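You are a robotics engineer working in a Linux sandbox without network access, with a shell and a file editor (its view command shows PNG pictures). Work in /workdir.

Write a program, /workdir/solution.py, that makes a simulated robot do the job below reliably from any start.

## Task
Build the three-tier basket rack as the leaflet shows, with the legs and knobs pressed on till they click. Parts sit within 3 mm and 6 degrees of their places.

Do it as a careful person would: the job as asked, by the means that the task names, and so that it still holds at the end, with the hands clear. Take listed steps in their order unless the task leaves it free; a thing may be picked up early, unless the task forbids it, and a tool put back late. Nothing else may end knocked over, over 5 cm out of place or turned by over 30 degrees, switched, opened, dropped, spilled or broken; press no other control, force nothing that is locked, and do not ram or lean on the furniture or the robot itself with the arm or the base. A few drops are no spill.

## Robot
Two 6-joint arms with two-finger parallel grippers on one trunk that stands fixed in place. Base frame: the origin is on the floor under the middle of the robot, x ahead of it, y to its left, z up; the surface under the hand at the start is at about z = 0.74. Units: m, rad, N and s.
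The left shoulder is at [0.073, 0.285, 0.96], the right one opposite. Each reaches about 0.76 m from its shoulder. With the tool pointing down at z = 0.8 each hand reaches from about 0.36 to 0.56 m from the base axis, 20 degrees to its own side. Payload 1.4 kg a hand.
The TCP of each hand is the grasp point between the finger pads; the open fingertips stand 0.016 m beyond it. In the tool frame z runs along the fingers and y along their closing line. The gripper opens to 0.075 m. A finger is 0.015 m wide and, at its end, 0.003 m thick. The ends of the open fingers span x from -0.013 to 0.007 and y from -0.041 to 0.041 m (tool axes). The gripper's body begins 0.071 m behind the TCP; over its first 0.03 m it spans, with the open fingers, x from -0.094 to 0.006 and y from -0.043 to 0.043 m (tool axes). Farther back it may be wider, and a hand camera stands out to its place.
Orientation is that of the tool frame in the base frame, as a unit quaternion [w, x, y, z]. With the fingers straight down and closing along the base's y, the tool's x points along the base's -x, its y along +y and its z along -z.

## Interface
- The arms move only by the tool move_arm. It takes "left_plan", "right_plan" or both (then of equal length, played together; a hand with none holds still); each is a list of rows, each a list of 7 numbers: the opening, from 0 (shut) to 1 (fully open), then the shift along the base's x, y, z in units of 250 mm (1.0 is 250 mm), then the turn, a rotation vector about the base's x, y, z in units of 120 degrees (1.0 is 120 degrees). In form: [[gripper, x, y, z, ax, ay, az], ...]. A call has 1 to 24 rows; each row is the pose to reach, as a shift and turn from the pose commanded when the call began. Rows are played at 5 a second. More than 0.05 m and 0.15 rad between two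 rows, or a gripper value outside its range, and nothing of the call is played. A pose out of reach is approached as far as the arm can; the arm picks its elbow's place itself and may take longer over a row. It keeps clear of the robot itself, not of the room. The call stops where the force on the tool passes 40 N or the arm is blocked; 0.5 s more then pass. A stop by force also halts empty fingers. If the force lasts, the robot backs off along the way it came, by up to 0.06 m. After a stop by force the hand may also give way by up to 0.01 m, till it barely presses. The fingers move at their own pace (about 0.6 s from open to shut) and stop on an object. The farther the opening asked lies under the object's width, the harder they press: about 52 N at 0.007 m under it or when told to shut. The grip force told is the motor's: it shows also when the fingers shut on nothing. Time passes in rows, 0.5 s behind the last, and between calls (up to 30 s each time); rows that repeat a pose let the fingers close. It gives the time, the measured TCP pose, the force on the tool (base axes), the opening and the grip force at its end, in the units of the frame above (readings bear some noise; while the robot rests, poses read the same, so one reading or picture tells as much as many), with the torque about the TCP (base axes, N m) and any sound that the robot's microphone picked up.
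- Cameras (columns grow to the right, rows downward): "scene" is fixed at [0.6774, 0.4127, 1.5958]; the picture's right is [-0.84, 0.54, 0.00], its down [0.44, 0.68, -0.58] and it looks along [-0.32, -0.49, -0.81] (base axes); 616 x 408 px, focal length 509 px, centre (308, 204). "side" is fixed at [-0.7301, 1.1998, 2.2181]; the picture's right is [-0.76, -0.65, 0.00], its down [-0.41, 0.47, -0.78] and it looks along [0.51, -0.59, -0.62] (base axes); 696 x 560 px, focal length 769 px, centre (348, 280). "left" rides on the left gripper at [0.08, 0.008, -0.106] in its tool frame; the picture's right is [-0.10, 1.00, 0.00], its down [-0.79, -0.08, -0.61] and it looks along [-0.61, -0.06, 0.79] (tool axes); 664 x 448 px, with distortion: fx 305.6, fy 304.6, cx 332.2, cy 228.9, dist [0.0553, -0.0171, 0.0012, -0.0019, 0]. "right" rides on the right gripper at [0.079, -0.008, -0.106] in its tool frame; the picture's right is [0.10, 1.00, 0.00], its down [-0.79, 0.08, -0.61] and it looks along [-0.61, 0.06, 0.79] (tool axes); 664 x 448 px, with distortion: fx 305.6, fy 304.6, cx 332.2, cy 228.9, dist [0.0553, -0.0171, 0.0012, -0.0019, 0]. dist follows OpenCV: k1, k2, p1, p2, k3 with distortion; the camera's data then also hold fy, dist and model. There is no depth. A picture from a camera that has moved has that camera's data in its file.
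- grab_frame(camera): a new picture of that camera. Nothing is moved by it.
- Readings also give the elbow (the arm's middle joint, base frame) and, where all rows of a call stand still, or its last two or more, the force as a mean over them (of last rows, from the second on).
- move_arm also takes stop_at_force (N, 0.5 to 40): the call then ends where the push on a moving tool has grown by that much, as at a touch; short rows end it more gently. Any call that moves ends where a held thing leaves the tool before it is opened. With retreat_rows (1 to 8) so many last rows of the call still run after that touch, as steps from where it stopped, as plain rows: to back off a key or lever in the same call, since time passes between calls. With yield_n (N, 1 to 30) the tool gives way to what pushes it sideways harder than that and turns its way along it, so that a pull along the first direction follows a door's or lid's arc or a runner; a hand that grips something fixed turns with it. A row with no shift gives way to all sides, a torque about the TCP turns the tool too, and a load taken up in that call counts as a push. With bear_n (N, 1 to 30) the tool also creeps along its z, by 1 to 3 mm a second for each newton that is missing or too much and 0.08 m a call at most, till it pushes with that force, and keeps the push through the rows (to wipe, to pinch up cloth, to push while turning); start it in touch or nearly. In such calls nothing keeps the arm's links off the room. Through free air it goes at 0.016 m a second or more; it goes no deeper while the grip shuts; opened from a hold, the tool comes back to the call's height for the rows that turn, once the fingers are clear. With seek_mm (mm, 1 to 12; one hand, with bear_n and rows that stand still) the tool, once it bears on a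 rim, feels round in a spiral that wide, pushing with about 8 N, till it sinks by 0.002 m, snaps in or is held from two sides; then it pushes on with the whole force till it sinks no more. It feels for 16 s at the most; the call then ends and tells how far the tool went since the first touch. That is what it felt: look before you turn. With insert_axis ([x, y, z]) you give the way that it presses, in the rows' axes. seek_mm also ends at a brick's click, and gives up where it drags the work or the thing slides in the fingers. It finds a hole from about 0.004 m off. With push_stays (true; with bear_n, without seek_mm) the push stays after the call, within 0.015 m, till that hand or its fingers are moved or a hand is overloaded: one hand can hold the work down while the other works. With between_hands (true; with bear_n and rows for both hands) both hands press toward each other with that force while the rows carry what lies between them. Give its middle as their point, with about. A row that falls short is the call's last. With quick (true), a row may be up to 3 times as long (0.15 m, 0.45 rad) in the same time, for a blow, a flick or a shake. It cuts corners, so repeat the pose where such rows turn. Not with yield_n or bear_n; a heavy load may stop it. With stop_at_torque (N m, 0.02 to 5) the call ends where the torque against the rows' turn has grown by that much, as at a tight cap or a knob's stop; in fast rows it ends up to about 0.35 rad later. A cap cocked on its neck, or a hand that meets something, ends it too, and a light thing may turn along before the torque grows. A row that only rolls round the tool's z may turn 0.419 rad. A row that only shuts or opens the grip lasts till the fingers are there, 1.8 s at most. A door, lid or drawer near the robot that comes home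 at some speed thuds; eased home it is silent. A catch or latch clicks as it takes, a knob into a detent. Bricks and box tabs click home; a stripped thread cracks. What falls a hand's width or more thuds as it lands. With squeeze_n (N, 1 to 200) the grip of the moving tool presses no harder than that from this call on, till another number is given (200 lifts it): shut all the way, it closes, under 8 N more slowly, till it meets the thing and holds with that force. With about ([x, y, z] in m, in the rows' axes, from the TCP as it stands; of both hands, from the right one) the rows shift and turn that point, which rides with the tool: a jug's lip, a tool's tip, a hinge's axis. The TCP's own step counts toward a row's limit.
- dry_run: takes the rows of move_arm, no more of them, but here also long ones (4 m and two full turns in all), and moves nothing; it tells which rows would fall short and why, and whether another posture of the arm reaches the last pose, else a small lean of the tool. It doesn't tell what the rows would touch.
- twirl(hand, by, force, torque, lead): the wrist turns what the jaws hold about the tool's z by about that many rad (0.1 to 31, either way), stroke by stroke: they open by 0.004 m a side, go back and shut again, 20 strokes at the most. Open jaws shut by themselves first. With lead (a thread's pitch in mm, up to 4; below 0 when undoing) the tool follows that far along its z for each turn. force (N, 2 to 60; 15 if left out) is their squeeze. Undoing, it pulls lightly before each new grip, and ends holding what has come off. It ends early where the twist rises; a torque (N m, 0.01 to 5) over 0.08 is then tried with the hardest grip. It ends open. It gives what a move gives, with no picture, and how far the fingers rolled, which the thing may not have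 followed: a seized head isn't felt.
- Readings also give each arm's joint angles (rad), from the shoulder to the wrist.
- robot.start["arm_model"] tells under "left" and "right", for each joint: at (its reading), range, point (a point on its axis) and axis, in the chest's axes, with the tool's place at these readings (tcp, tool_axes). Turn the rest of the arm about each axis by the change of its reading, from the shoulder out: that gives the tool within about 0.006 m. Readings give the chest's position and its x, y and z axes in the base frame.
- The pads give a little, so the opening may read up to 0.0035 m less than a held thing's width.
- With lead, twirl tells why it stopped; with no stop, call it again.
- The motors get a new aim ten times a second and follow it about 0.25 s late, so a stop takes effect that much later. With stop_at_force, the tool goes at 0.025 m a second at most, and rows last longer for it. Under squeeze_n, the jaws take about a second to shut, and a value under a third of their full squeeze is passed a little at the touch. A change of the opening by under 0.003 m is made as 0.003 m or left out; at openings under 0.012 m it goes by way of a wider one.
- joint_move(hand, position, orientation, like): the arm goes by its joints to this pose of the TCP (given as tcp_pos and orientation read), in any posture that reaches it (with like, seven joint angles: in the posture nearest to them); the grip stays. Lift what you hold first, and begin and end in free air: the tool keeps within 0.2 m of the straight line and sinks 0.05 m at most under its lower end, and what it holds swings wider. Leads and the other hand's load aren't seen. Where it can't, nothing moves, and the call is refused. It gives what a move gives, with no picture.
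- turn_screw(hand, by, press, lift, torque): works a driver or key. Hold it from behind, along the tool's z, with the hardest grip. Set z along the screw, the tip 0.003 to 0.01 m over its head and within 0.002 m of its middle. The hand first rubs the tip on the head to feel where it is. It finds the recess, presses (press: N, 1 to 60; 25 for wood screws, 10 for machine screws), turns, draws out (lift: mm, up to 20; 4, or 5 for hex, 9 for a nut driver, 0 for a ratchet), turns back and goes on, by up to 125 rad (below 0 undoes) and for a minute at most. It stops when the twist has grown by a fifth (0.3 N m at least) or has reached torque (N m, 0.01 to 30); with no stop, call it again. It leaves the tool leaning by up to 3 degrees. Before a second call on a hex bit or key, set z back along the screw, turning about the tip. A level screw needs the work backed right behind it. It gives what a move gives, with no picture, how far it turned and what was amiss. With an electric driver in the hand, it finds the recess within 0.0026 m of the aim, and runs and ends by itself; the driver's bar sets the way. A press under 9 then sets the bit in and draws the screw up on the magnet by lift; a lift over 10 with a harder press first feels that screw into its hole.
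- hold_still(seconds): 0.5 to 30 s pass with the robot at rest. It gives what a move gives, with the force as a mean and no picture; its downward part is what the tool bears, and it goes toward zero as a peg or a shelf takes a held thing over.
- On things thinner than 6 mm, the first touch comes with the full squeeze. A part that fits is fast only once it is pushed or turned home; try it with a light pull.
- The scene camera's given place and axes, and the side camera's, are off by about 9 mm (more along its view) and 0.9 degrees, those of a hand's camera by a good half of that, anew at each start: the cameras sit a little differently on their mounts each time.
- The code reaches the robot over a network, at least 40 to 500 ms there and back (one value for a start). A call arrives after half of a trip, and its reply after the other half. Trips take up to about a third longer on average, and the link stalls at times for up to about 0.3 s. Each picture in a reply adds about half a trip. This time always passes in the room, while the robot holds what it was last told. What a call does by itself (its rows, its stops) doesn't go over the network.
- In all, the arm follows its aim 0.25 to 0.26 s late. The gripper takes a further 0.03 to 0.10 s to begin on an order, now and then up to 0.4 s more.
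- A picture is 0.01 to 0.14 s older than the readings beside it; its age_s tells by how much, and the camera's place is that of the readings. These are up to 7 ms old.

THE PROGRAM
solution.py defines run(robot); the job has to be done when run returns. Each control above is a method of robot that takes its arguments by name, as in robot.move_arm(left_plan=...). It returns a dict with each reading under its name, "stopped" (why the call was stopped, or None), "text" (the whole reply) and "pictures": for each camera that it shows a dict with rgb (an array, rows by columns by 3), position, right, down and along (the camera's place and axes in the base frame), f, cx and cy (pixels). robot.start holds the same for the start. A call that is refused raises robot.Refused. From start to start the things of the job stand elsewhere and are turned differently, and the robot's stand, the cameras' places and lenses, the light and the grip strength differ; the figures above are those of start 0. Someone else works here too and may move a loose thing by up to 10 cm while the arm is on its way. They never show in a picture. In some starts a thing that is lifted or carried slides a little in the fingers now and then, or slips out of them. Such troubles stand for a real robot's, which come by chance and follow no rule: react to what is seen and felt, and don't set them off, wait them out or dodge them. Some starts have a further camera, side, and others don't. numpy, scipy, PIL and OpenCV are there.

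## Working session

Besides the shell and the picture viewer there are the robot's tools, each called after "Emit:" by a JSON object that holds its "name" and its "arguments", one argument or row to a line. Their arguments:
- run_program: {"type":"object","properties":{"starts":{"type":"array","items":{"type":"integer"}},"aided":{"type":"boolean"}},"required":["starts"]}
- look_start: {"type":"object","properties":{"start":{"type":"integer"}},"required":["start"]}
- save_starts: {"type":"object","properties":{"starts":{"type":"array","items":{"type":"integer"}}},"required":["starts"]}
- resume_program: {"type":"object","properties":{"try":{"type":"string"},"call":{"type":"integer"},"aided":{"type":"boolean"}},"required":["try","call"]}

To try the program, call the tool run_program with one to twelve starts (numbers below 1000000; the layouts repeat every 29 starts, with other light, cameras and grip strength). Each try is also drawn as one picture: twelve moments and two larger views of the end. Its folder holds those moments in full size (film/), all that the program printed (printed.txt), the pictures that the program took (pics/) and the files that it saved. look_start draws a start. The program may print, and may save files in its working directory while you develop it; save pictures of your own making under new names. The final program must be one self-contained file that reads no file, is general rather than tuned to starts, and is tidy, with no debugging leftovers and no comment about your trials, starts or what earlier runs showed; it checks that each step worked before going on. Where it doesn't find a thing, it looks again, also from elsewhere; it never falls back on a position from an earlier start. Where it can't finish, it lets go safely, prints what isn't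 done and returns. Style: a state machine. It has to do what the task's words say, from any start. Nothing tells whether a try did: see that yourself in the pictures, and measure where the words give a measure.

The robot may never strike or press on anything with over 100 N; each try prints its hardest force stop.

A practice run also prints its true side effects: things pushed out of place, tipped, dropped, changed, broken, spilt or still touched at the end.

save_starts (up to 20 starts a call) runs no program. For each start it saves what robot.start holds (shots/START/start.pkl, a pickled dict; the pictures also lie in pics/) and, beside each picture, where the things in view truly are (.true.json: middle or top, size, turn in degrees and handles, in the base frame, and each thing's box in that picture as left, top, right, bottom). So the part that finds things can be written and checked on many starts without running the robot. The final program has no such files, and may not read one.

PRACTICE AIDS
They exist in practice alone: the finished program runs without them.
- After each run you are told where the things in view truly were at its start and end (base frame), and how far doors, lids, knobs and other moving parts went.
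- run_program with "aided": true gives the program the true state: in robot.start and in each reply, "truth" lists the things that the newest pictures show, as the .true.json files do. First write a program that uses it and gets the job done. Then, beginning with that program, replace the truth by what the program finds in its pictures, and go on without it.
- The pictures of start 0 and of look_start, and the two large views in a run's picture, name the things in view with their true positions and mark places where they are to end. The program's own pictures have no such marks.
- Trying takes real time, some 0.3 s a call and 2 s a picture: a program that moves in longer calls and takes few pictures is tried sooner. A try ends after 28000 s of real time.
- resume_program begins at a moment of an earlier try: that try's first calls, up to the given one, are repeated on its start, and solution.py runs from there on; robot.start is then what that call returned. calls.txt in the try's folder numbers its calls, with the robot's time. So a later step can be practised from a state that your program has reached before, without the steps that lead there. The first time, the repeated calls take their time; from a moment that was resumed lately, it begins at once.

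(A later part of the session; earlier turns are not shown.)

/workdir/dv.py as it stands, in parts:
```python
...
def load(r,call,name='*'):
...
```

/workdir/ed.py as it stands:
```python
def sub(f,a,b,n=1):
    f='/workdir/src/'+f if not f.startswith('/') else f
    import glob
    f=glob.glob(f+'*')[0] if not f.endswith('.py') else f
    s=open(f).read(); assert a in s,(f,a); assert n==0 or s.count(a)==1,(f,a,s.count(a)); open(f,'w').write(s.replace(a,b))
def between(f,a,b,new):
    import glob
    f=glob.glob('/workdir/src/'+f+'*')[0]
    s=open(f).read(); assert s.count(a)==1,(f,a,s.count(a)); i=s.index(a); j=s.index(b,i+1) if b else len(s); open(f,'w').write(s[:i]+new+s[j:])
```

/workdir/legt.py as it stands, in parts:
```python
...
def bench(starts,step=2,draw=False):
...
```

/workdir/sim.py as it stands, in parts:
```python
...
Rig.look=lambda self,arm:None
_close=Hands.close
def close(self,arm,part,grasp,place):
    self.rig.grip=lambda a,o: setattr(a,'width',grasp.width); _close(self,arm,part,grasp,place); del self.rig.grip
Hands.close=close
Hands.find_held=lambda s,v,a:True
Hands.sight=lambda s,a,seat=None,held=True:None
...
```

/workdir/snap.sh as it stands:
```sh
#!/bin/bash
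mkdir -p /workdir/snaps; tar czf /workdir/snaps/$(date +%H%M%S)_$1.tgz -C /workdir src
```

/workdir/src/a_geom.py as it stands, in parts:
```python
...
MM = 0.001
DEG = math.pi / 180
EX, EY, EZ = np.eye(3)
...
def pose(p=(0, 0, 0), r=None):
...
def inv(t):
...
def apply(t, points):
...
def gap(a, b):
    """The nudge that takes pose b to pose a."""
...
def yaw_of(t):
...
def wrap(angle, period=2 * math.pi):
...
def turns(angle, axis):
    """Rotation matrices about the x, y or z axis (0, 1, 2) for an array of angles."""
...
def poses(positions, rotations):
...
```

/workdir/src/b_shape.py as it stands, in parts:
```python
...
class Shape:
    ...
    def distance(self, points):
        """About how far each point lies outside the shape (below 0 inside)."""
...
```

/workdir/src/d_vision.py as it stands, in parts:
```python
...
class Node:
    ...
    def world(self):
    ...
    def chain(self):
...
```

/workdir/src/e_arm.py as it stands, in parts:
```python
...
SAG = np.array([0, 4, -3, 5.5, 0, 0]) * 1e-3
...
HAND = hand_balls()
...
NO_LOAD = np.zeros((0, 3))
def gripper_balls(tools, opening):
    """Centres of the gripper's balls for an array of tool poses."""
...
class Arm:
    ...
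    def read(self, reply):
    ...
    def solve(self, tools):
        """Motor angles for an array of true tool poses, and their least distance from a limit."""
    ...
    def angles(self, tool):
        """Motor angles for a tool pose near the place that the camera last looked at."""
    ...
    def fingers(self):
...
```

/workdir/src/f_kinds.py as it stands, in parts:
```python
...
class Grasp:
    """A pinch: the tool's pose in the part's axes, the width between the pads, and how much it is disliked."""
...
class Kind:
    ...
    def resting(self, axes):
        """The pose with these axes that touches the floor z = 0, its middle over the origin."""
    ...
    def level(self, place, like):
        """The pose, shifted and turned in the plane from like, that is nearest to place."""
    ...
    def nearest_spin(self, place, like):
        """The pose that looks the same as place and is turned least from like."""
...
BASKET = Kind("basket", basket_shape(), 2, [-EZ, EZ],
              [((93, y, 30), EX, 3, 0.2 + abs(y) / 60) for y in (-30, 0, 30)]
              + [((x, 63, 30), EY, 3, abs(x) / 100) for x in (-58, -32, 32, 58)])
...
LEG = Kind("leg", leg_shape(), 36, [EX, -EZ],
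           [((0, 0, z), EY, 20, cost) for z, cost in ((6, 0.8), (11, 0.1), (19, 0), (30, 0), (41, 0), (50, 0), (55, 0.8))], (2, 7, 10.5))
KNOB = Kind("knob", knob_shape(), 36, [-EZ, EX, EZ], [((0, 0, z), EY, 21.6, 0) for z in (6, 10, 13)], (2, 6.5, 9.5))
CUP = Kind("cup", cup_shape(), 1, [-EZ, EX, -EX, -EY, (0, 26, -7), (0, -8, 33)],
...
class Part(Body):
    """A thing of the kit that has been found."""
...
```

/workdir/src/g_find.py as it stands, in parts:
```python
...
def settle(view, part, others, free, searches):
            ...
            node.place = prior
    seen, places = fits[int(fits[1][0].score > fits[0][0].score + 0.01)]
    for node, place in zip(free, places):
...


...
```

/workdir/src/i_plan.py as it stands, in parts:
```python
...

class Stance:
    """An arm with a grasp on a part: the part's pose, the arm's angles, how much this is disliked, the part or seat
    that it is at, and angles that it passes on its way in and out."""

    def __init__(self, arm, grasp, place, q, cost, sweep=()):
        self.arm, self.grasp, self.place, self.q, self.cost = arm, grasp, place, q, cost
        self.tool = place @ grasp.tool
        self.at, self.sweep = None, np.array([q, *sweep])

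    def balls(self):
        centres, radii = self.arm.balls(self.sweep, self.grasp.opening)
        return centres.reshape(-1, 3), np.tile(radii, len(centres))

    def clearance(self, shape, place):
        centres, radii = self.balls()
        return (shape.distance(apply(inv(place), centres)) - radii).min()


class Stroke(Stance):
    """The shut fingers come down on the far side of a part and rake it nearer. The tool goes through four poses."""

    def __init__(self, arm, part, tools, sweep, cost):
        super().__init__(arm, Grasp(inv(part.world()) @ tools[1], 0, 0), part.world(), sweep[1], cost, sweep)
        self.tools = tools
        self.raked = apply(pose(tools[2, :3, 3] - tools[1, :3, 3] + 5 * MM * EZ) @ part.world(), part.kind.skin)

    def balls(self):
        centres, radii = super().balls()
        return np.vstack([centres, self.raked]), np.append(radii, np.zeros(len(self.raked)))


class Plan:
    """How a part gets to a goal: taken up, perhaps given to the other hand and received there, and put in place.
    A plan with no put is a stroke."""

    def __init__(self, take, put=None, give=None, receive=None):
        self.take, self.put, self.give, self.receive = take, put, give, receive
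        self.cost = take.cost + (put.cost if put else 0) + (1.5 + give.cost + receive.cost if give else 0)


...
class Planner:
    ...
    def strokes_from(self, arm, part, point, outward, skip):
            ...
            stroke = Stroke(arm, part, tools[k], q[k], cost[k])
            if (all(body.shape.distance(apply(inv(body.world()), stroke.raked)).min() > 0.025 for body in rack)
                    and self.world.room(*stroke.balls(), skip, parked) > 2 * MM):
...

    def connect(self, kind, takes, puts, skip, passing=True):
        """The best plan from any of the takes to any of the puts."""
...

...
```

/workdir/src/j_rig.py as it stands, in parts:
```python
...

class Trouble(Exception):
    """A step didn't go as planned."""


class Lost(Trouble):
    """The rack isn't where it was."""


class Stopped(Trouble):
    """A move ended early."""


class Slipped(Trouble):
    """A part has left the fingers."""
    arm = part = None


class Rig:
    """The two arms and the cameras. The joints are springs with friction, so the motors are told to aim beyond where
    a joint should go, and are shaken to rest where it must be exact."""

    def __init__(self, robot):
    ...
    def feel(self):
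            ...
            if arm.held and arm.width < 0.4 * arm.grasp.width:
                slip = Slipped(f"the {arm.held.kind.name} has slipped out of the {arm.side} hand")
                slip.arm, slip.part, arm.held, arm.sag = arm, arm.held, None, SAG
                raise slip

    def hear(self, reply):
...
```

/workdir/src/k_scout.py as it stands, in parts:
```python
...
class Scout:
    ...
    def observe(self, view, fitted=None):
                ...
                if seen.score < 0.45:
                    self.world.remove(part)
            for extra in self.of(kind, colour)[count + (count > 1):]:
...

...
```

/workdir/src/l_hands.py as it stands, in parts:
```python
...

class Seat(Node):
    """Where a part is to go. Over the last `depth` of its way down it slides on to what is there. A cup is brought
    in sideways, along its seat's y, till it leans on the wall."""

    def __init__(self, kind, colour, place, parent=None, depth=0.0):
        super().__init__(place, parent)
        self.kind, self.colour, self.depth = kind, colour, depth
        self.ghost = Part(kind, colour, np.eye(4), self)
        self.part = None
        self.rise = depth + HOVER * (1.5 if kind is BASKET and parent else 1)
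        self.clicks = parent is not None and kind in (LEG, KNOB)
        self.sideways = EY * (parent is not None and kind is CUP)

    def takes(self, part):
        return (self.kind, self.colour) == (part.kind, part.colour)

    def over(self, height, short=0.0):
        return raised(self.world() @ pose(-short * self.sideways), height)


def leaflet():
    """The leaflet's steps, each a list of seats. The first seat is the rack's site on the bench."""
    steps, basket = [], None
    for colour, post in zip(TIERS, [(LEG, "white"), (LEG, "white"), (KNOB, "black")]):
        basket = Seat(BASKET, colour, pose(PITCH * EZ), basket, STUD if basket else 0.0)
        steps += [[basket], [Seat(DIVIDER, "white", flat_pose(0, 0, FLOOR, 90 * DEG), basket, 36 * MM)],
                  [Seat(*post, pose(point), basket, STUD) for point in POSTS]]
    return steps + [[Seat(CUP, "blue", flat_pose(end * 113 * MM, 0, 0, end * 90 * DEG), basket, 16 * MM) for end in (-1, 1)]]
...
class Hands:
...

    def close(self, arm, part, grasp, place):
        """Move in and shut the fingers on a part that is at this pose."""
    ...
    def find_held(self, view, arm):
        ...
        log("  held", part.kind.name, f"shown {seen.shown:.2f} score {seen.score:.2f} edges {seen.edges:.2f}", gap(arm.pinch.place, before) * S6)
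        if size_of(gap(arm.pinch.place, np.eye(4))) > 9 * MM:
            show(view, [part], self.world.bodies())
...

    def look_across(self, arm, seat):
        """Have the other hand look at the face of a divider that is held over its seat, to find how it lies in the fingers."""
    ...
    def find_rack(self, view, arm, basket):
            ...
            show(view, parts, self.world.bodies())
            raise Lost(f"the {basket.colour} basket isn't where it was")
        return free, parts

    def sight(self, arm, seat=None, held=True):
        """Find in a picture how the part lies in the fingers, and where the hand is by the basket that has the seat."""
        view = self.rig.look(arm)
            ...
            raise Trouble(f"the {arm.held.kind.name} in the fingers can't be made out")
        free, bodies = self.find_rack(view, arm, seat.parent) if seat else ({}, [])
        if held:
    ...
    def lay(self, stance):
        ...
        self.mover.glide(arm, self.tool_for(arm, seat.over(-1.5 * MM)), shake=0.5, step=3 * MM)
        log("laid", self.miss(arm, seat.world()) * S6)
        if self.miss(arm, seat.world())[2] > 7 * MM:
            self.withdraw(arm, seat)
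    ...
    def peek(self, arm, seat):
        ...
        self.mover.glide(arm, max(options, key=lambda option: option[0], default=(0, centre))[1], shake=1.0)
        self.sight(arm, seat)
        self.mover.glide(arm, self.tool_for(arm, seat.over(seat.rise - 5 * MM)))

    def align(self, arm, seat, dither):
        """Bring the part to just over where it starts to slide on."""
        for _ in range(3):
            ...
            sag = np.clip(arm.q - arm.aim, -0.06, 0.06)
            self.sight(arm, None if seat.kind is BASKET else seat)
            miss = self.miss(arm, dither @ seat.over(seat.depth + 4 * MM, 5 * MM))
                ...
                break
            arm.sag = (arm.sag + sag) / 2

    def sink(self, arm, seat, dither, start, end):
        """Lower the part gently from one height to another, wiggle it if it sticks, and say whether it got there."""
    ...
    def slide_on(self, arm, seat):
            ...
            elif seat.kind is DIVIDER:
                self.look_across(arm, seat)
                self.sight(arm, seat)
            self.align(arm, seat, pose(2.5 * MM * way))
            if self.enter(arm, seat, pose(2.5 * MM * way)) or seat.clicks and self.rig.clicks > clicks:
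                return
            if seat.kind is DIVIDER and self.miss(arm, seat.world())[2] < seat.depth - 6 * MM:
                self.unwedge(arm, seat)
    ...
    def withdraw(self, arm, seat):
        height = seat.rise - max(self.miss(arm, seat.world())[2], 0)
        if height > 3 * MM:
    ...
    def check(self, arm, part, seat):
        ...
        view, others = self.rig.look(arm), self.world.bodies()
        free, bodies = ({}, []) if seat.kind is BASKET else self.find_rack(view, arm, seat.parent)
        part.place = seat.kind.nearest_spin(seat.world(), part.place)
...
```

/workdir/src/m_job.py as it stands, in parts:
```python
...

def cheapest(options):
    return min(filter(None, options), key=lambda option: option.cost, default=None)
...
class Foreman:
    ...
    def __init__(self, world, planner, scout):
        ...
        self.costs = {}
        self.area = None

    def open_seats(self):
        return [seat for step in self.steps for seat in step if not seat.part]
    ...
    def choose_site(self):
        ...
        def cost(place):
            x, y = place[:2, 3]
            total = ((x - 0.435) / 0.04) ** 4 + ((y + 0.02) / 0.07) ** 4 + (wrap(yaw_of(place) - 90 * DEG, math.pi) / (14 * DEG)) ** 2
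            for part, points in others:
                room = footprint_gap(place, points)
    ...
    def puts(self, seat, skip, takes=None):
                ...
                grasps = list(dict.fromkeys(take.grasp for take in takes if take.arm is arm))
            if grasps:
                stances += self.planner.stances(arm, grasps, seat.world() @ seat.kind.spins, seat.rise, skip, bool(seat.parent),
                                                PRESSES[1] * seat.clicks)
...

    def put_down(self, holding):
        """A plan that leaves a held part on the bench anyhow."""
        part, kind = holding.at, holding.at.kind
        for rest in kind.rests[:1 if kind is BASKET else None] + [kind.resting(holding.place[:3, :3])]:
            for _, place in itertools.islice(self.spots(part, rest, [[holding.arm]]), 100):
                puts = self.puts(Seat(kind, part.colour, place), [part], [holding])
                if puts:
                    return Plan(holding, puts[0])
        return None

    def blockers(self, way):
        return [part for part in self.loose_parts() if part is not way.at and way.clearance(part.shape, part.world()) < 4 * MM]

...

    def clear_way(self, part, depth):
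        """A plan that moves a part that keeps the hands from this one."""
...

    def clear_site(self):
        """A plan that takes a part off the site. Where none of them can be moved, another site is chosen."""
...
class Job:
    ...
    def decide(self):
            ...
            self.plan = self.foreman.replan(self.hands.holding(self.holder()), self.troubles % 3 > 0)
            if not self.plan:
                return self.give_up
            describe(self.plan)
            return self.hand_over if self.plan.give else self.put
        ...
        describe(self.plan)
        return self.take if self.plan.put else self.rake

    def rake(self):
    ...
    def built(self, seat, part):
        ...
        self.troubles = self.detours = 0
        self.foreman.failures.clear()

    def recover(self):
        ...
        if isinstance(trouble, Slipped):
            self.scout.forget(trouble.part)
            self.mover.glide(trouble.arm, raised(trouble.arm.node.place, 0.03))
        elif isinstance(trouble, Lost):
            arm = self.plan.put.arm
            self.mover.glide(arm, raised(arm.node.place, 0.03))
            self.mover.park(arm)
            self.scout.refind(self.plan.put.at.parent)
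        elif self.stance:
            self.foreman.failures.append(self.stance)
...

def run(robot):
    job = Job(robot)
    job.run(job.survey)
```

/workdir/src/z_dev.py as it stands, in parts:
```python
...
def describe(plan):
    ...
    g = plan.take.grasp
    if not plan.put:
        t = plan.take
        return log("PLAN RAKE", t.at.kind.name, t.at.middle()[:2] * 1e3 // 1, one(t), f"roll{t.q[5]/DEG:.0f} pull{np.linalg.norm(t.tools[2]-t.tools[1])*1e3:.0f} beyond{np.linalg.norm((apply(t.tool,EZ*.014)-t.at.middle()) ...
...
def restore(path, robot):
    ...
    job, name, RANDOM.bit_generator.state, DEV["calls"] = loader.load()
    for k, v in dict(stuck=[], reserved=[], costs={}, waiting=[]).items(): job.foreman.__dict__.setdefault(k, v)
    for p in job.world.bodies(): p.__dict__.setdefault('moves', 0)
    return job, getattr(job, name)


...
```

```bash
cd /workdir; cat > tmp/e.py <<'E'
from ed import *
# --- troubles carry the arm and the thing
between('j_','class Trouble(Exception):','class Rig:','''class Trouble(Exception):
    """A step didn't go as planned."""

    def __init__(self, text, arm=None, thing=None):
        super().__init__(text)
        self.arm, self.thing = arm, thing


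class Lost(Trouble):
    """The rack isn't where it was."""


class Stopped(Trouble):
    """A move ended early."""


class Slipped(Trouble):
    """A part has left the fingers."""


''')
sub('j_','''                slip = Slipped(f"the {arm.held.kind.name} has slipped out of the {arm.side} hand")
                slip.arm, slip.part, arm.held, arm.sag = arm, arm.held, None, SAG
                raise slip
''','''                part, arm.held, arm.sag = arm.held, None, SAG
                raise Slipped(f"the {part.kind.name} has slipped out of the {arm.side} hand", arm, part)
''')
sub('m_','''            self.scout.forget(trouble.part)
            self.mover.glide(trouble.arm, raised(trouble.arm.node.place, 0.03))
        elif isinstance(trouble, Lost):
            arm = self.plan.put.arm
            self.mover.glide(arm, raised(arm.node.place, 0.03))
            self.mover.park(arm)
            self.scout.refind(self.plan.put.at.parent)
''','''            self.scout.forget(trouble.thing)
            self.mover.glide(trouble.arm, raised(trouble.arm.node.place, 0.03))
        elif isinstance(trouble, Lost):
            self.mover.glide(trouble.arm, raised(trouble.arm.node.place, 0.03))
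            self.mover.park(trouble.arm)
            self.scout.refind(trouble.thing)
''')
sub('l_','''raise Lost(f"the {basket.colour} basket isn't where it was")''','''raise Lost(f"the {basket.colour} basket isn't where it was", arm, basket)''')

# --- seats
between('l_','class Seat(Node):','def leaflet():','''class Seat(Node):
    """Where a part is to go. Over the last `depth` of its way down it slides on to what is there; with a `drop` it
    is let go that much too high. A cup is brought in sideways, along its seat's y, till it leans on the wall. The
    guide is the seat of the basket that can be seen beyond the held part."""

    def __init__(self, kind, colour, place, parent=None, depth=0.0, drop=0.0):
        super().__init__(place, parent)
        self.kind, self.colour, self.depth, self.drop = kind, colour, depth, drop
        self.ghost = Part(kind, colour, np.eye(4), self)
        self.part = None
        self.rise = depth + HOVER * (1.5 if kind is BASKET and parent else 1)
        self.clicks = parent is not None and kind in (LEG, KNOB)
        self.sideways = EY * (parent is not None and kind is CUP)
        self.guide = None if kind is BASKET else parent

    def takes(self, part):
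        return (self.kind, self.colour) == (part.kind, part.colour)

    def admits(self, grasp):
        """Whether no fingertip goes ahead of a part that is brought in sideways."""
        return (gripper_balls(grasp.tool, grasp.width)[HAND[:, 2] > 0] @ self.sideways).max() < 23 * MM

    def over(self, height, short=0.0):
        return raised(self.world() @ pose(-short * self.sideways), height + self.drop)


''')
sub('l_','''    def sight(self, arm, seat=None, held=True):
        """Find in a picture how the part lies in the fingers, and where the hand is by the basket that has the seat."""''','''    def sight(self, arm, basket=None, held=True):
        """Find in a picture how the part lies in the fingers, and where the hand is by the basket on a seat."""''')
sub('l_','self.find_rack(view, arm, seat.parent) if seat else ({}, [])','self.find_rack(view, arm, basket) if basket else ({}, [])')
sub('l_','None if seat.kind is BASKET else seat','seat.guide',0)
sub('l_','''        self.sight(arm, seat)
        self.mover.glide(arm, self.tool_for(arm, seat.over(seat.rise - 5 * MM)))''','''        self.sight(arm, seat.parent)
        self.mover.glide(arm, self.tool_for(arm, seat.over(seat.rise - 5 * MM)))''')
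sub('l_','''                self.look_across(arm, seat)
                self.sight(arm, seat)
            self.align(arm, seat, pose(2.5 * MM * way))
            if self.enter(arm, seat, pose(2.5 * MM * way)) or seat.clicks and self.rig.clicks > clicks:
                return
''','''                self.look_across(arm, seat)
                self.sight(arm, seat.guide)
            dither = pose(2.5 * MM * way)
            if self.align(arm, seat, dither) and self.enter(arm, seat, dither) or seat.clicks and self.rig.clicks > clicks:
                return
''')
sub('l_','({}, []) if seat.kind is BASKET else self.find_rack(view, arm, seat.parent)','self.find_rack(view, arm, seat.guide) if seat.guide else ({}, [])')
sub('l_','"""Bring the part to just over where it starts to slide on."""','"""Bring the part to just over where it starts to slide on, and say whether nothing kept it from there."""')
sub('l_','''            arm.sag = (arm.sag + sag) / 2
''','''            arm.sag = (arm.sag + sag) / 2
        return seat.kind is BASKET or np.linalg.norm(miss[:3]) < 6.5 * MM
''')
sub('l_','''        log("laid", self.miss(arm, seat.world()) * S6)
        if self.miss(arm, seat.world())[2] > 7 * MM:''','''        log("laid", self.miss(arm, seat.over(0)) * S6)
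        if self.miss(arm, seat.over(0))[2] > 7 * MM:''')
sub('l_','height = seat.rise - max(self.miss(arm, seat.world())[2], 0)','height = seat.rise - max(self.miss(arm, seat.over(0))[2], 0)')
sub('m_','''            if grasps:
                stances += self.planner.stances(arm, grasps, seat.world() @ seat.kind.spins,''','''            grasps = list(filter(seat.admits, grasps))
            if grasps:
                stances += self.planner.stances(arm, grasps, seat.over(0) @ seat.kind.spins,''')
between('m_','    def put_down(self, holding):','    def blockers','''    def put_down(self, holding):
        """A plan that leaves a held part on the bench anyhow; it falls the last bit if the fingers stand out under it."""
        part, kind = holding.at, holding.at.kind
        rests = kind.rests[:1 if kind is BASKET else None] + [kind.resting(holding.place[:3, :3])]
        for drop, rest in itertools.product((0.0, 6 * MM, 15 * MM), rests):
            for _, place in itertools.islice(self.spots(part, rest, [[holding.arm]]), 60):
                puts = self.puts(Seat(kind, part.colour, place, drop=drop), [part], [holding])
                if puts:
                    return Plan(holding, puts[0])
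        return None

''')
sub('m_','''            if not self.plan:
                return self.give_up
            describe''','''            if not self.plan:
                raise Trouble(f"there is no place for the {self.holder().held.kind.name} in the hand")
            describe''')
sub('m_','''        self.foreman.failures.clear()''','''        self.foreman.failures = [stance for stance in self.foreman.failures if stance.at in self.foreman.loose_parts()]''')

# --- a leg the other way round
sub('g_','''    seen, places = fits[int(fits[1][0].score > fits[0][0].score + 0.01)]''','''    margin = 0.01 + 0.25 * (1 - fits[1][0].score) * (part.trust() > 0.2)
    seen, places = fits[int(fits[1][0].score > fits[0][0].score + margin)]''')
sub('l_','''SKIDS = ''','''END_FOR_END = pose(66 * MM * EZ, turns(math.pi, 1))
SKIDS = ''')
sub('l_','''        if size_of(gap(arm.pinch.place, np.eye(4))) > 9 * MM:''','''        if part.kind is LEG and seen.edges < 0.78:
            self.turn_round(view, arm, seen)
        if size_of(gap(arm.pinch.place, np.eye(4))) > 9 * MM:''')
sub('l_','''    def look_across(self''','''    def turn_round(self, view, arm, seen):
        """Check that a held leg doesn't fit a picture much better end for end."""
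        leg, priors = arm.held, (arm.pinch.place, arm.held.place)
        arm.pinch.place, leg.place = np.eye(4), leg.place @ END_FOR_END
        turned = locate(view, [leg], {arm.pinch: PINCH_PLAY}, self.world.bodies(), (SLIDES,))
        log("  turned", f"shown {turned.shown:.2f} score {turned.score:.2f} edges {turned.edges:.2f}")
        if turned.edges > max(seen.edges + 0.15, 0.77) and turned.score > seen.score:
            raise Trouble("the leg lies the other way round in the fingers")
        arm.pinch.place, leg.place = priors

    def look_across(self''')

# --- sliding the rack
between('i_','class Stance:','class Plan:','''class Stance:
    """An arm with a grasp on a part: the part's pose, the arm's angles, how much this is disliked, the part or seat
    that it is at, angles that it passes on its way in and out, and points that what it moves will pass."""

    def __init__(self, arm, grasp, place, q, cost, sweep=()):
        self.arm, self.grasp, self.place, self.q, self.cost = arm, grasp, place, q, cost
        self.tool = place @ grasp.tool
        self.at, self.sweep, self.swept = None, np.array([q, *sweep]), NO_LOAD

    def balls(self):
        centres, radii = self.arm.balls(self.sweep, self.grasp.opening)
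        return np.vstack([*centres, self.swept]), np.append(np.tile(radii, len(centres)), np.zeros(len(self.swept)))

    def clearance(self, shape, place):
        centres, radii = self.balls()
        return (shape.distance(apply(inv(place), centres)) - radii).min()


class Stroke(Stance):
    """The shut fingers come down on the far side of a part and rake it nearer. The tool goes through four poses."""

    def __init__(self, arm, part, tools, sweep, cost):
        super().__init__(arm, Grasp(inv(part.world()) @ tools[1], 0, 0), part.world(), sweep[1], cost, sweep)
        self.tools = tools
        self.swept = apply(pose(tools[2, :3, 3] - tools[1, :3, 3] + 5 * MM * EZ) @ part.world(), part.kind.skin)


class Drag(Stance):
    """The fingers pinch a wall of the rack's top basket and slide the whole rack over the bench."""

    def __init__(self, take, shift, end, cost):
        super().__init__(take.arm, take.grasp, take.place, take.q, take.cost + cost, [*take.sweep, end])
        self.at, self.shift = take.at, shift
        rim = apply(take.at.chain()[-1].world(), BASKET.skin * [1.04, 1.06, 0]) + 0.01 * EZ
        self.swept = np.vstack([rim + share * shift for share in np.linspace(0.25, 1, 7)])


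''')
sub('i_','stroke.raked','stroke.swept')
sub('i_','    A plan with no put is a stroke."""','    A plan with no put is a stroke or a drag."""')
between('m_','    def clear_way(self, part, depth):','    def clear_site','''    def drags(self, part):
        """The drags that take the rack away from a part that it shuts off, if no loose part were in the way."""
        baskets = [basket for basket in self.world.parts if basket.built and basket.kind is BASKET]
        here, middle = self.site.place, part.middle()[None]
        if not baskets or self.effort(part) < 50 or footprint_gap(here, middle) > 0.15 or self.dragged > 3:
            return []
        skip = self.loose_parts()
        takes, drags = self.takes(max(baskets, key=lambda basket: basket.middle()[2]), skip=skip), []
        for x, y in itertools.product(np.linspace(max(self.world.near + 0.082, 0.39), 0.5, 3), np.linspace(-0.13, 0.11, 5)):
            shift = np.array([x, y, here[2, 3]]) - here[:3, 3]
            self.site.place = pose(shift) @ here
            if footprint_gap(self.site.place, middle) > footprint_gap(here, middle) + 0.02 and self.effort(part) < 50:
                cost = self.effort(part) + 15 * np.linalg.norm(shift) + site_cost(self.site.place) / 8
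                drags += self.planner.drags(takes, shift, cost, skip)[:1]
            self.site.place = here
        return sorted((drag for drag in drags if part not in self.blockers(drag)), key=lambda drag: drag.cost)

    def clear_way(self, ways, depth):
        """A plan that moves a part that is in one of these ways, or else a drag that is free."""
        best = {}
        for way in ways:
            best.setdefault(tuple(self.blockers(way)), way)
        costs = {key: way.cost + sum(3 if other.kind is BASKET else 1.5 for other in key) for key, way in best.items()}
        for key in sorted(costs, key=costs.get)[:4]:
            if not key and isinstance(best[key], Drag):
                return Plan(best[key])
            if not key and (self.reserved or self.waiting):
                break
            self.reserved.append(best[key])
            plan = first(self.shift(other, depth - 1) for other in key if all(other is not way.at for way in self.reserved))
            self.reserved.pop()
            if plan:
                return plan
        return None

    def shift(self, part, depth=2):
        """A plan that moves a part, or that makes way for that."""
        return (self.move(part) or self.rake(part, 0.8) or depth and self.clear_way(self.ways(part), depth)
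                or self.rake(part, 9) or depth == 2 and self.clear_way(self.drags(part), depth))

''')
sub('m_','''            x, y = place[:2, 3]
            total = ((x - 0.435) / 0.04) ** 4 + ((y + 0.02) / 0.07) ** 4 + (wrap(yaw_of(place) - 90 * DEG, math.pi) / (14 * DEG)) ** 2
''','''            total = site_cost(place)
''')
sub('m_','''def cheapest(options):''','''def site_cost(place):
    """How hard it is for the arms to get at all of a rack that stands here."""
    x, y = place[:2, 3]
    return ((x - 0.435) / 0.04) ** 4 + ((y + 0.02) / 0.07) ** 4 + (wrap(yaw_of(place) - 90 * DEG, math.pi) / (14 * DEG)) ** 2


def cheapest(options):''')
sub('m_','''        self.area = None

    def open_seats''','''        self.area, self.dragged = None, 0

    def open_seats''')
sub('i_','''    def connect(self, kind''','''    def drags(self, takes, shift, cost, skip):
        """The drags by this shift that start with one of these takes of the rack's top basket."""
        drags, skip = [], skip + [part for part in self.world.parts if part.built]
        for take in takes[:12]:
            q, slack = take.arm.solve(pose(shift) @ np.array([take.tool, backed(take.tool, STANDOFF)]))
            drag = Drag(take, shift, q[0], cost + strain(q, slack).max())
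            if slack.min() > 0.1 and self.world.room(*drag.balls(), skip) > 2 * MM:
                drags.append(drag)
        return sorted(drags, key=lambda drag: drag.cost)

    def connect(self, kind''')
between('l_','    def close(self, arm, part, grasp, place):','        self.world.remove(part)','''    def drag(self, drag):
        """Pinch the rack's top basket, slide the rack and find it again."""
        arm, basket, site = drag.arm, drag.at, drag.at.chain()[-1]
        arm.trim, arm.grasp = np.eye(4), drag.grasp
        self.mover.travel(arm, arm.angles(backed(drag.tool, STANDOFF)), drag.grasp.opening, shake=0.75)
        self.sight(arm, basket.parent, held=False)
        self.pinch(arm, basket, drag.grasp, BASKET.nearest_spin(basket.world(), drag.place))
        start = arm.node.place
        try:
            self.mover.glide(arm, pose(drag.shift) @ start, shake=0.5, step=3 * MM)
        finally:
            log("dragged", gap(arm.node.place, pose(drag.shift) @ start) * S6)
            site.place = BASKET.level(arm.node.place @ inv(start) @ site.place, site.place)
            self.let_go(arm)
        self.sight(arm, basket.parent, held=False)

    def pinch(self, arm, part, grasp, place):
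        """Move in and shut the fingers on a part that is at this pose."""
        self.mover.glide(arm, backed(place @ grasp.tool, 0.025), place @ grasp.tool, shake=0.625)
        log("at grasp", gap(arm.node.place, place @ grasp.tool) * S6)
        self.rig.grip(arm, 0.0)
        log("closed", arm.width * 1e3, grasp.width * 1e3)
        if not max(grasp.width - 4.5 * MM, MM) < arm.width < grasp.width + 2 * MM:
            self.rig.grip(arm, grasp.opening)
            self.mover.glide(arm, backed(arm.node.place, STANDOFF))
            raise Trouble(f"the fingers didn't get the {part.kind.name}")

    def close(self, arm, part, grasp, place):
        """Pinch a part, which from now on rides with the hand."""
        self.pinch(arm, part, grasp, place)
''')
sub('m_','''        return self.take if self.plan.put else self.rake
''','''        return self.take if self.plan.put else self.drag if isinstance(self.plan.take, Drag) else self.rake

    def drag(self):
        self.stance = self.plan.take
        self.foreman.dragged += 1
        self.hands.drag(self.stance)
        return self.decide
''')
sub('z_','dict(stuck=[],','dict(dragged=0, stuck=[],')
sub('z_','''    if not plan.put:
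''','''    if isinstance(plan.take, Drag):
        return log("PLAN DRAG", plan.take.at.colour, one(plan.take), plan.take.shift * 1e3 // 1)
    if not plan.put:
''')
sub('z_',"    for p in job.world.bodies(): p.__dict__.setdefault('moves', 0)\n","""    for p in job.world.bodies(): p.__dict__.setdefault('moves', 0)
    for s in sum(job.foreman.steps, []): s.__dict__.setdefault('drop', 0.0); s.__dict__.setdefault('guide', None if s.kind is BASKET else s.parent)
""")
E
python3 tmp/e.py; cat src/c_parts.py | sed -n '/def cup_shape/,/^def holder/p'; cat > tmp/v.py <<'E'
exec(open('dv.py').read())
seat=leaflet()[-1][0]
import collections
print(collections.Counter((round(g.width*1e3),tuple((apply(g.tool,[-2e-3,0,3e-3])*1e3).round().astype(int)),bool(seat.admits(g))) for g in CUP.grasps))
for c in (160,187,270,335,416):
    job,st=load('029_start95',c,'decide'); t=time.process_time()
    p=job.foreman.plan(); print(c,time.process_time()-t); p and describe(p)
E
python3 tmp/v.py
```

```text
def cup_shape(half=29.0, deep=18.0, wall=3.0, rim=36.8, top=44.6, reach=25.1, lip=3.0, low=25.8, under=41.6):
    s = Shape(2.0)
    s.box((-half, half), (-deep, wall - deep), (0, rim), edges=False)
    s.box((-half, half), (deep - wall, deep), (0, top), edges=False)
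    for i in (-1, 1):
        s.box((i * half, i * (half - wall)), (-deep, deep), (0, rim), edges=False)
    s.box((-half, half), (-deep, deep), (0, wall), edges=False)
    s.box((-half, half), (deep - wall, reach), (under, top), edges=False)
    s.box((-half, half), (reach - lip, reach), (low, top), edges=False)
    side = [(-deep, rim), (-deep, 0), (deep, 0), (deep, under), (reach - lip, under), (reach - lip, low), (reach, low),
            (reach, top), (deep - wall, top), (deep - wall, rim)]
    for k, (y, z) in enumerate(side):
        for x in (-half, half):
            s.line((x, y, z), (x, *side[k - 1]))
        s.line((-half, y, z), (half, y, z)) if k < 9 else None
    inner = half - wall
    s.line((-inner, wall - deep, rim), (inner, wall - deep, rim))
    for x in (-inner, inner):
        s.line((x, wall - deep, rim), (x, deep - wall, rim))
    return s.finish()


# z, back, front, inner and outer face of a finger whose pad lies at y = 0 (tool axes, mm)
FINGER = np.array([(-62, -78.0, 7.7, 4.1, 26.2), (-50, -65.0, 7.56, 2.9, 21.28), (-40, -54.0, 7.45, 1.95, 17.18),
                   (-30, -43.25, 7.34, 1.0, 13.09), (-20, -32.65, 7.23, 0, 8.99), (-13, -28.15, 7.15, 0, 6.24),
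                   (-5, -23.05, 7.07, 0, 4.84), (3, -17.75, 6.98, 0, 3.5), (10, -11.35, 6.9, 0, 2.31),
                   (13.6, -8.2, 6.75, 0, 1.7)])


def finger_shape(side):
    s = Shape(1.0)
    cuts = [[(x, side * y, z) for x, y in ((back, inner), (back, outer), (front, outer), (front, inner))]
            for z, back, front, inner, outer in FINGER]
    for k, (near, far) in enumerate(zip(cuts, cuts[1:])):
        s.prism(near, far, edges=False)
        if 0 < k < 8:
            s.line(near[2], far[2])
        if k > 3:
            s.line(near[0], far[0])
    s.line(cuts[-1][2], cuts[-1][3])
    return s.finish()


def palm_shape():
    s = Shape()
    for y in range(-52, 52, 13):
        s.box((-92, 9), (y, y + 13), (-100, -62), edges=False)
    return s.finish()


def trunk_shape():
    s = Shape(50)
    s.box((-130, 170), (-440, 440), (760, 835), edges=False)
    s.cylinder(-50, 0, (830, 1600), 55)
    for side in (-1, 1):
        s.cylinder(60, side * 300, (830, 1000), 55)
    return s.finish()


FINGERS = {side: finger_shape(side) for side in (-1, 1)}
PALM = palm_shape()
TRUNK = trunk_shape()
Counter({(58, (np.int64(0), np.int64(-2), np.int64(25)), True): 80, (58, (np.int64(0), np.int64(-2), np.int64(11)), True): 80, (58, (np.int64(0), np.int64(-10), np.int64(30)), True): 80, (43, (np.int64(-20), np.int64(4), np.int64(31)), False): 80, (43, (np.int64(0), np.int64(4), np.int64(31)), False): 80, (43, (np.int64(20), np.int64(4), np.int64(31)), False): 80, (58, (np.int64(0), np.int64(10), np.int64(30)), True): 72, (3, (np.int64(0), np.int64(-16), np.int64(26)), True): 8, (58, (np.int64(0), np.int64(10), np.int64(30)), False): 8, (36, (np.int64(0), np.int64(0), np.int64(12)), True): 4})
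[160 0s 2c] aside basket inf
160 0.8531426019999999
[160 0s 2c] PLAN white divider r c0.3 at[ 390. -473.  784.] tilt9 ->  SEAT r c0.3 at[458. -13. 782.] tilt9 grasp [-3.  0. 36.] [ 0.16  0.   -0.99]
[187 0s 7c] aside basket inf
187 5.498367575
[187 0s 7c] PLAN white leg l c0.9 at[379. 118. 760.] tilt27 ->  SEAT l c1.2 at[512.  82. 834.] tilt63 grasp [-11.   0.  52.] [ 0.89  0.   -0.45]
[270 0s 11c] aside knob 4.161784705499489
270 3.612343030000001
[270 0s 11c] PLAN black knob r c0.6 at[ 352. -100.  762.] tilt18 ->  spot r c0.6 at[ 387. -309.  762.] tilt18 grasp [ 1.  0. 22.] [-0.31  0.   -0.95]
335 2.2018451829999997
[335 0s 13c] PLAN DRAG yellow r c2.7 at[ 455. -107.  873.] tilt18 [-37.   3.   0.]
416 0.0022592089999999843
```

```bash
cd /workdir; cat > tmp/e.py <<'E'
from ed import *
sub('m_','''        here, middle = self.site.place, part.middle()[None]
        if not baskets or self.effort(part) < 50 or footprint_gap(here, middle) > 0.15 or self.dragged > 3:
            return []
''','''        here, middle, needed = self.site.place, part.middle()[None], min(self.effort(part), 50) - 1.5
        if not baskets or needed < 2 or footprint_gap(here, middle) > 0.15 or self.dragged > 3:
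            return []
''')
sub('m_','+ 0.02 and self.effort(part) < 50:','+ 0.02 and self.effort(part) < needed:')
E
python3 tmp/e.py; cat > tmp/v.py <<'E'
exec(open('dv.py').read())
for c in (160,187,270,335,387):
    job,st=load('029_start95',c,'decide'); t=time.process_time(); F=job.foreman
    leg=min(F.loose_parts(),key=lambda p:np.linalg.norm(p.middle()[:2]-[.58,-.014]))
    print(leg.middle(),F.effort(leg),[(type(w).__name__,w.arm.side,round(w.cost,1),[b.colour for b in F.blockers(w)]) for w in F.ways(leg)[:3]])
    print([(d.shift.round(3),round(d.cost,1),[b.colour for b in F.blockers(d)]) for d in F.drags(leg)])
    p=job.foreman.plan(); print(c,time.process_time()-t); p and describe(p)
E
python3 tmp/v.py
```

```text
[ 0.58 -0.01  0.75] 1.602517871238257 [('Stance', 'left', np.float64(1.6), ['yellow']), ('Stance', 'left', np.float64(2.3), ['yellow'])]
[]
[160 0s 2c] aside basket inf
160 0.907874931
[160 0s 2c] PLAN white divider r c0.3 at[ 390. -473.  784.] tilt9 ->  SEAT r c0.3 at[458. -13. 782.] tilt9 grasp [-3.  0. 36.] [ 0.16  0.   -0.99]
[ 0.58 -0.01  0.75] 1.6000201558820715 [('Stance', 'left', np.float64(1.6), ['yellow']), ('Stance', 'left', np.float64(2.3), ['yellow'])]
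[]
[187 0s 7c] aside basket inf
187 5.927657959
[187 0s 8c] PLAN white leg l c0.9 at[379. 118. 760.] tilt27 ->  SEAT l c1.2 at[512.  82. 834.] tilt63 grasp [-11.   0.  52.] [ 0.89  0.   -0.45]
[ 0.58 -0.01  0.75] 99 []
[(array([-0.04,  0.  ,  0.  ]), np.float64(2.8), ['black']), (array([-0.04, -0.06,  0.  ]), np.float64(3.3), ['blue', 'black']), (array([-0.04,  0.06,  0.  ]), np.float64(3.5), []), (array([-0.04, -0.12,  0.  ]), np.float64(4.9), ['white', 'blue', 'black', 'black']), (array([-0.04,  0.12,  0.  ]), np.float64(5.7), ['white', 'white'])]
[270 0s 12c] aside knob 4.161784705499489
270 4.119012744000001
[270 0s 12c] PLAN black knob r c0.6 at[ 352. -100.  762.] tilt18 ->  spot r c0.6 at[ 387. -309.  762.] tilt18 grasp [ 1.  0. 22.] [-0.31  0.   -0.95]
[ 0.58 -0.01  0.75] 99 []
[(array([-0.04,  0.  ,  0.  ]), np.float64(2.7), []), (array([-0.04, -0.06,  0.  ]), np.float64(3.2), ['blue']), (array([-0.04,  0.06,  0.  ]), np.float64(3.4), []), (array([-0.04, -0.12,  0.  ]), np.float64(4.7), ['white', 'blue', 'black', 'black']), (array([-0.04,  0.12,  0.  ]), np.float64(5.6), ['white', 'white'])]
335 2.429208234999999
[335 0s 15c] PLAN DRAG yellow r c2.7 at[ 455. -107.  873.] tilt18 [-37.   3.   0.]
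[ 0.58 -0.01  0.75] 99 []
[(array([-0.04,  0.01,  0.  ]), np.float64(2.8), []), (array([-0.04, -0.06,  0.  ]), np.float64(3.2), ['blue']), (array([-0.04, -0.12,  0.  ]), np.float64(4.8), ['blue', 'black', 'black']), (array([-0.04,  0.12,  0.  ]), np.float64(5.7), ['white'])]
387 2.3537663749999993
[387 0s 17c] PLAN DRAG yellow r c2.8 at[ 454. -108.  873.] tilt27 [-38.   4.   0.]
```

```bash
cd /workdir; cat > tmp/e.py <<'E'
from ed import *
sub('/workdir/sim.py','''_close=Hands.close
def close(self,arm,part,grasp,place):
    self.rig.grip=lambda a,o: setattr(a,'width',grasp.width); _close(self,arm,part,grasp,place); del self.rig.grip
Hands.close=close
''','''_pinch=Hands.pinch
def pinch(self,arm,part,grasp,place):
    self.rig.grip=lambda a,o: setattr(a,'width',grasp.width); _pinch(self,arm,part,grasp,place); del self.rig.grip
Hands.pinch=pinch
if os.environ.get('FORCE'): force_drags([1,2,3,4,5,6,7,8,9])
''')
sub('z_','''def run(robot):
''','''FORCE_DRAGS = True


def force_drags(stages):
    plain, stages = Foreman.plan, list(stages)

    def plan(self):
        k = next(k for k, step in enumerate(self.steps) if any(not seat.part for seat in step))
        if k in stages:
            stages.remove(k)
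            top = max((b for b in self.world.parts if b.built and b.kind is BASKET), key=lambda b: b.middle()[2])
            takes, here = self.takes(top), self.site.place
            for _ in range(40):
                shift = np.array([RANDOM.uniform(max(self.world.near + 0.082, 0.41), 0.47), RANDOM.uniform(-0.09, 0.05), here[2, 3]]) - here[:3, 3]
                drags = self.planner.drags(takes, shift, 0, []) if np.linalg.norm(shift) > 0.03 else []
                if drags:
                    self.dragged = 0
                    return Plan(drags[0])
            log("no forced drag", k, len(takes))
        return plain(self)
    Foreman.plan = plan


def run(robot):
    if FORCE_DRAGS and int(abs(robot.start["right_tcp_pos"][0]) * 1e4) % 2:
        force_drags(np.random.default_rng(int(abs(robot.start["right_tcp_pos"][1]) * 1e4)).choice(np.arange(1, 10), 4, False))
''')
E
python3 tmp/e.py; (FORCE=1 CAP=250 python3 sim.py '[0,3]' > tmp/o1.txt 2>&1 &); CAP=250 python3 sim.py '[8,20]' 2>&1; sleep 20; cat tmp/o1.txt; grep -E "DRAG|forced|dragged" tmp/sim_0_0.txt tmp/sim_3_0.txt | cut -c1-150
```

```text
8 0 site [ 0.46 -0.02] aside 6 rake 8 pass 4 maxput 1.3 cpu 68  []
20 0 site [0.43 0.  ] aside 8 rake 7 pass 5 maxput 3.1 cpu 87  ['there is no room to rake the leg nearer', 'there is no room to grip the leg that way']
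0 0 site [ 0.44 -0.06] aside 6 rake 0 pass 4 maxput 1.2 cpu 55  []
3 0 site [ 0.44 -0.08] aside 4 rake 0 pass 6 maxput 3.1 cpu 48  []
tmp/sim_0_0.txt:[24 0s 11c] PLAN DRAG green l c0.5 at[417.  93. 772.] tilt9 [ 34. -13.   0.]
tmp/sim_0_0.txt:[24 0s 11c] dragged [-0.08  0.08  0.    0.02  0.02  0.  ]
tmp/sim_0_0.txt:[24 0s 15c] PLAN DRAG green l c0.5 at[452.  80. 772.] tilt9 [-41.  38.   0.]
tmp/sim_0_0.txt:[24 0s 15c] dragged [-0.08  0.08  0.    0.02  0.02  0.  ]
tmp/sim_0_0.txt:[24 0s 27c] PLAN DRAG green l c0.7 at[351.  60. 772.] tilt9 [ 27. -49.   0.]
tmp/sim_0_0.txt:[24 0s 27c] dragged [-0.05  0.1   0.    0.03  0.01  0.  ]
tmp/sim_0_0.txt:[24 0s 31c] PLAN DRAG yellow l c0.5 at[439.  70. 873.] tilt18 [-3. 43.  0.]
tmp/sim_0_0.txt:[24 0s 31c] dragged [-0.08  0.08 -0.01  0.02  0.02  0.  ]
tmp/sim_0_0.txt:[24 0s 33c] PLAN DRAG yellow l c0.5 at[436. 114. 873.] tilt9 [-24. -67.   0.]
tmp/sim_0_0.txt:[24 0s 33c] dragged [-0.07  0.09  0.    0.02  0.01  0.  ]
tmp/sim_0_0.txt:[24 0s 45c] PLAN DRAG yellow l c0.7 at[352. -11. 873.] tilt9 [ 2. 65.  0.]
tmp/sim_0_0.txt:[24 0s 45c] dragged [-0.06  0.1   0.    0.03  0.01  0.  ]
tmp/sim_0_0.txt:[24 0s 47c] PLAN DRAG red l c0.7 at[415. 113. 974.] tilt27 [32.  0.  0.]
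tmp/sim_0_0.txt:[24 0s 47c] dragged [-0.08  0.08 -0.02  0.02  0.02  0.  ]
tmp/sim_0_0.txt:[24 0s 49c] PLAN DRAG red r c0.7 at[447. -72. 974.] tilt27 [-35. -95.   0.]
tmp/sim_0_0.txt:[24 0s 49c] dragged [ 0.05  0.02  0.02  0.   -0.01 -0.  ]
tmp/sim_0_0.txt:[24 0s 54c] PLAN DRAG red r c0.7 at[ 413. -166.  974.] tilt18 [26. 16.  0.]
tmp/sim_0_0.txt:[24 0s 54c] dragged [ 0.06  0.02  0.01  0.   -0.02 -0.  ]
```

```bash
cd /workdir; python3 build.py && ./snap.sh before030; df -h . | tail -1
```

```text
None
/dev/vda        252G   14G   68G  17% /
```

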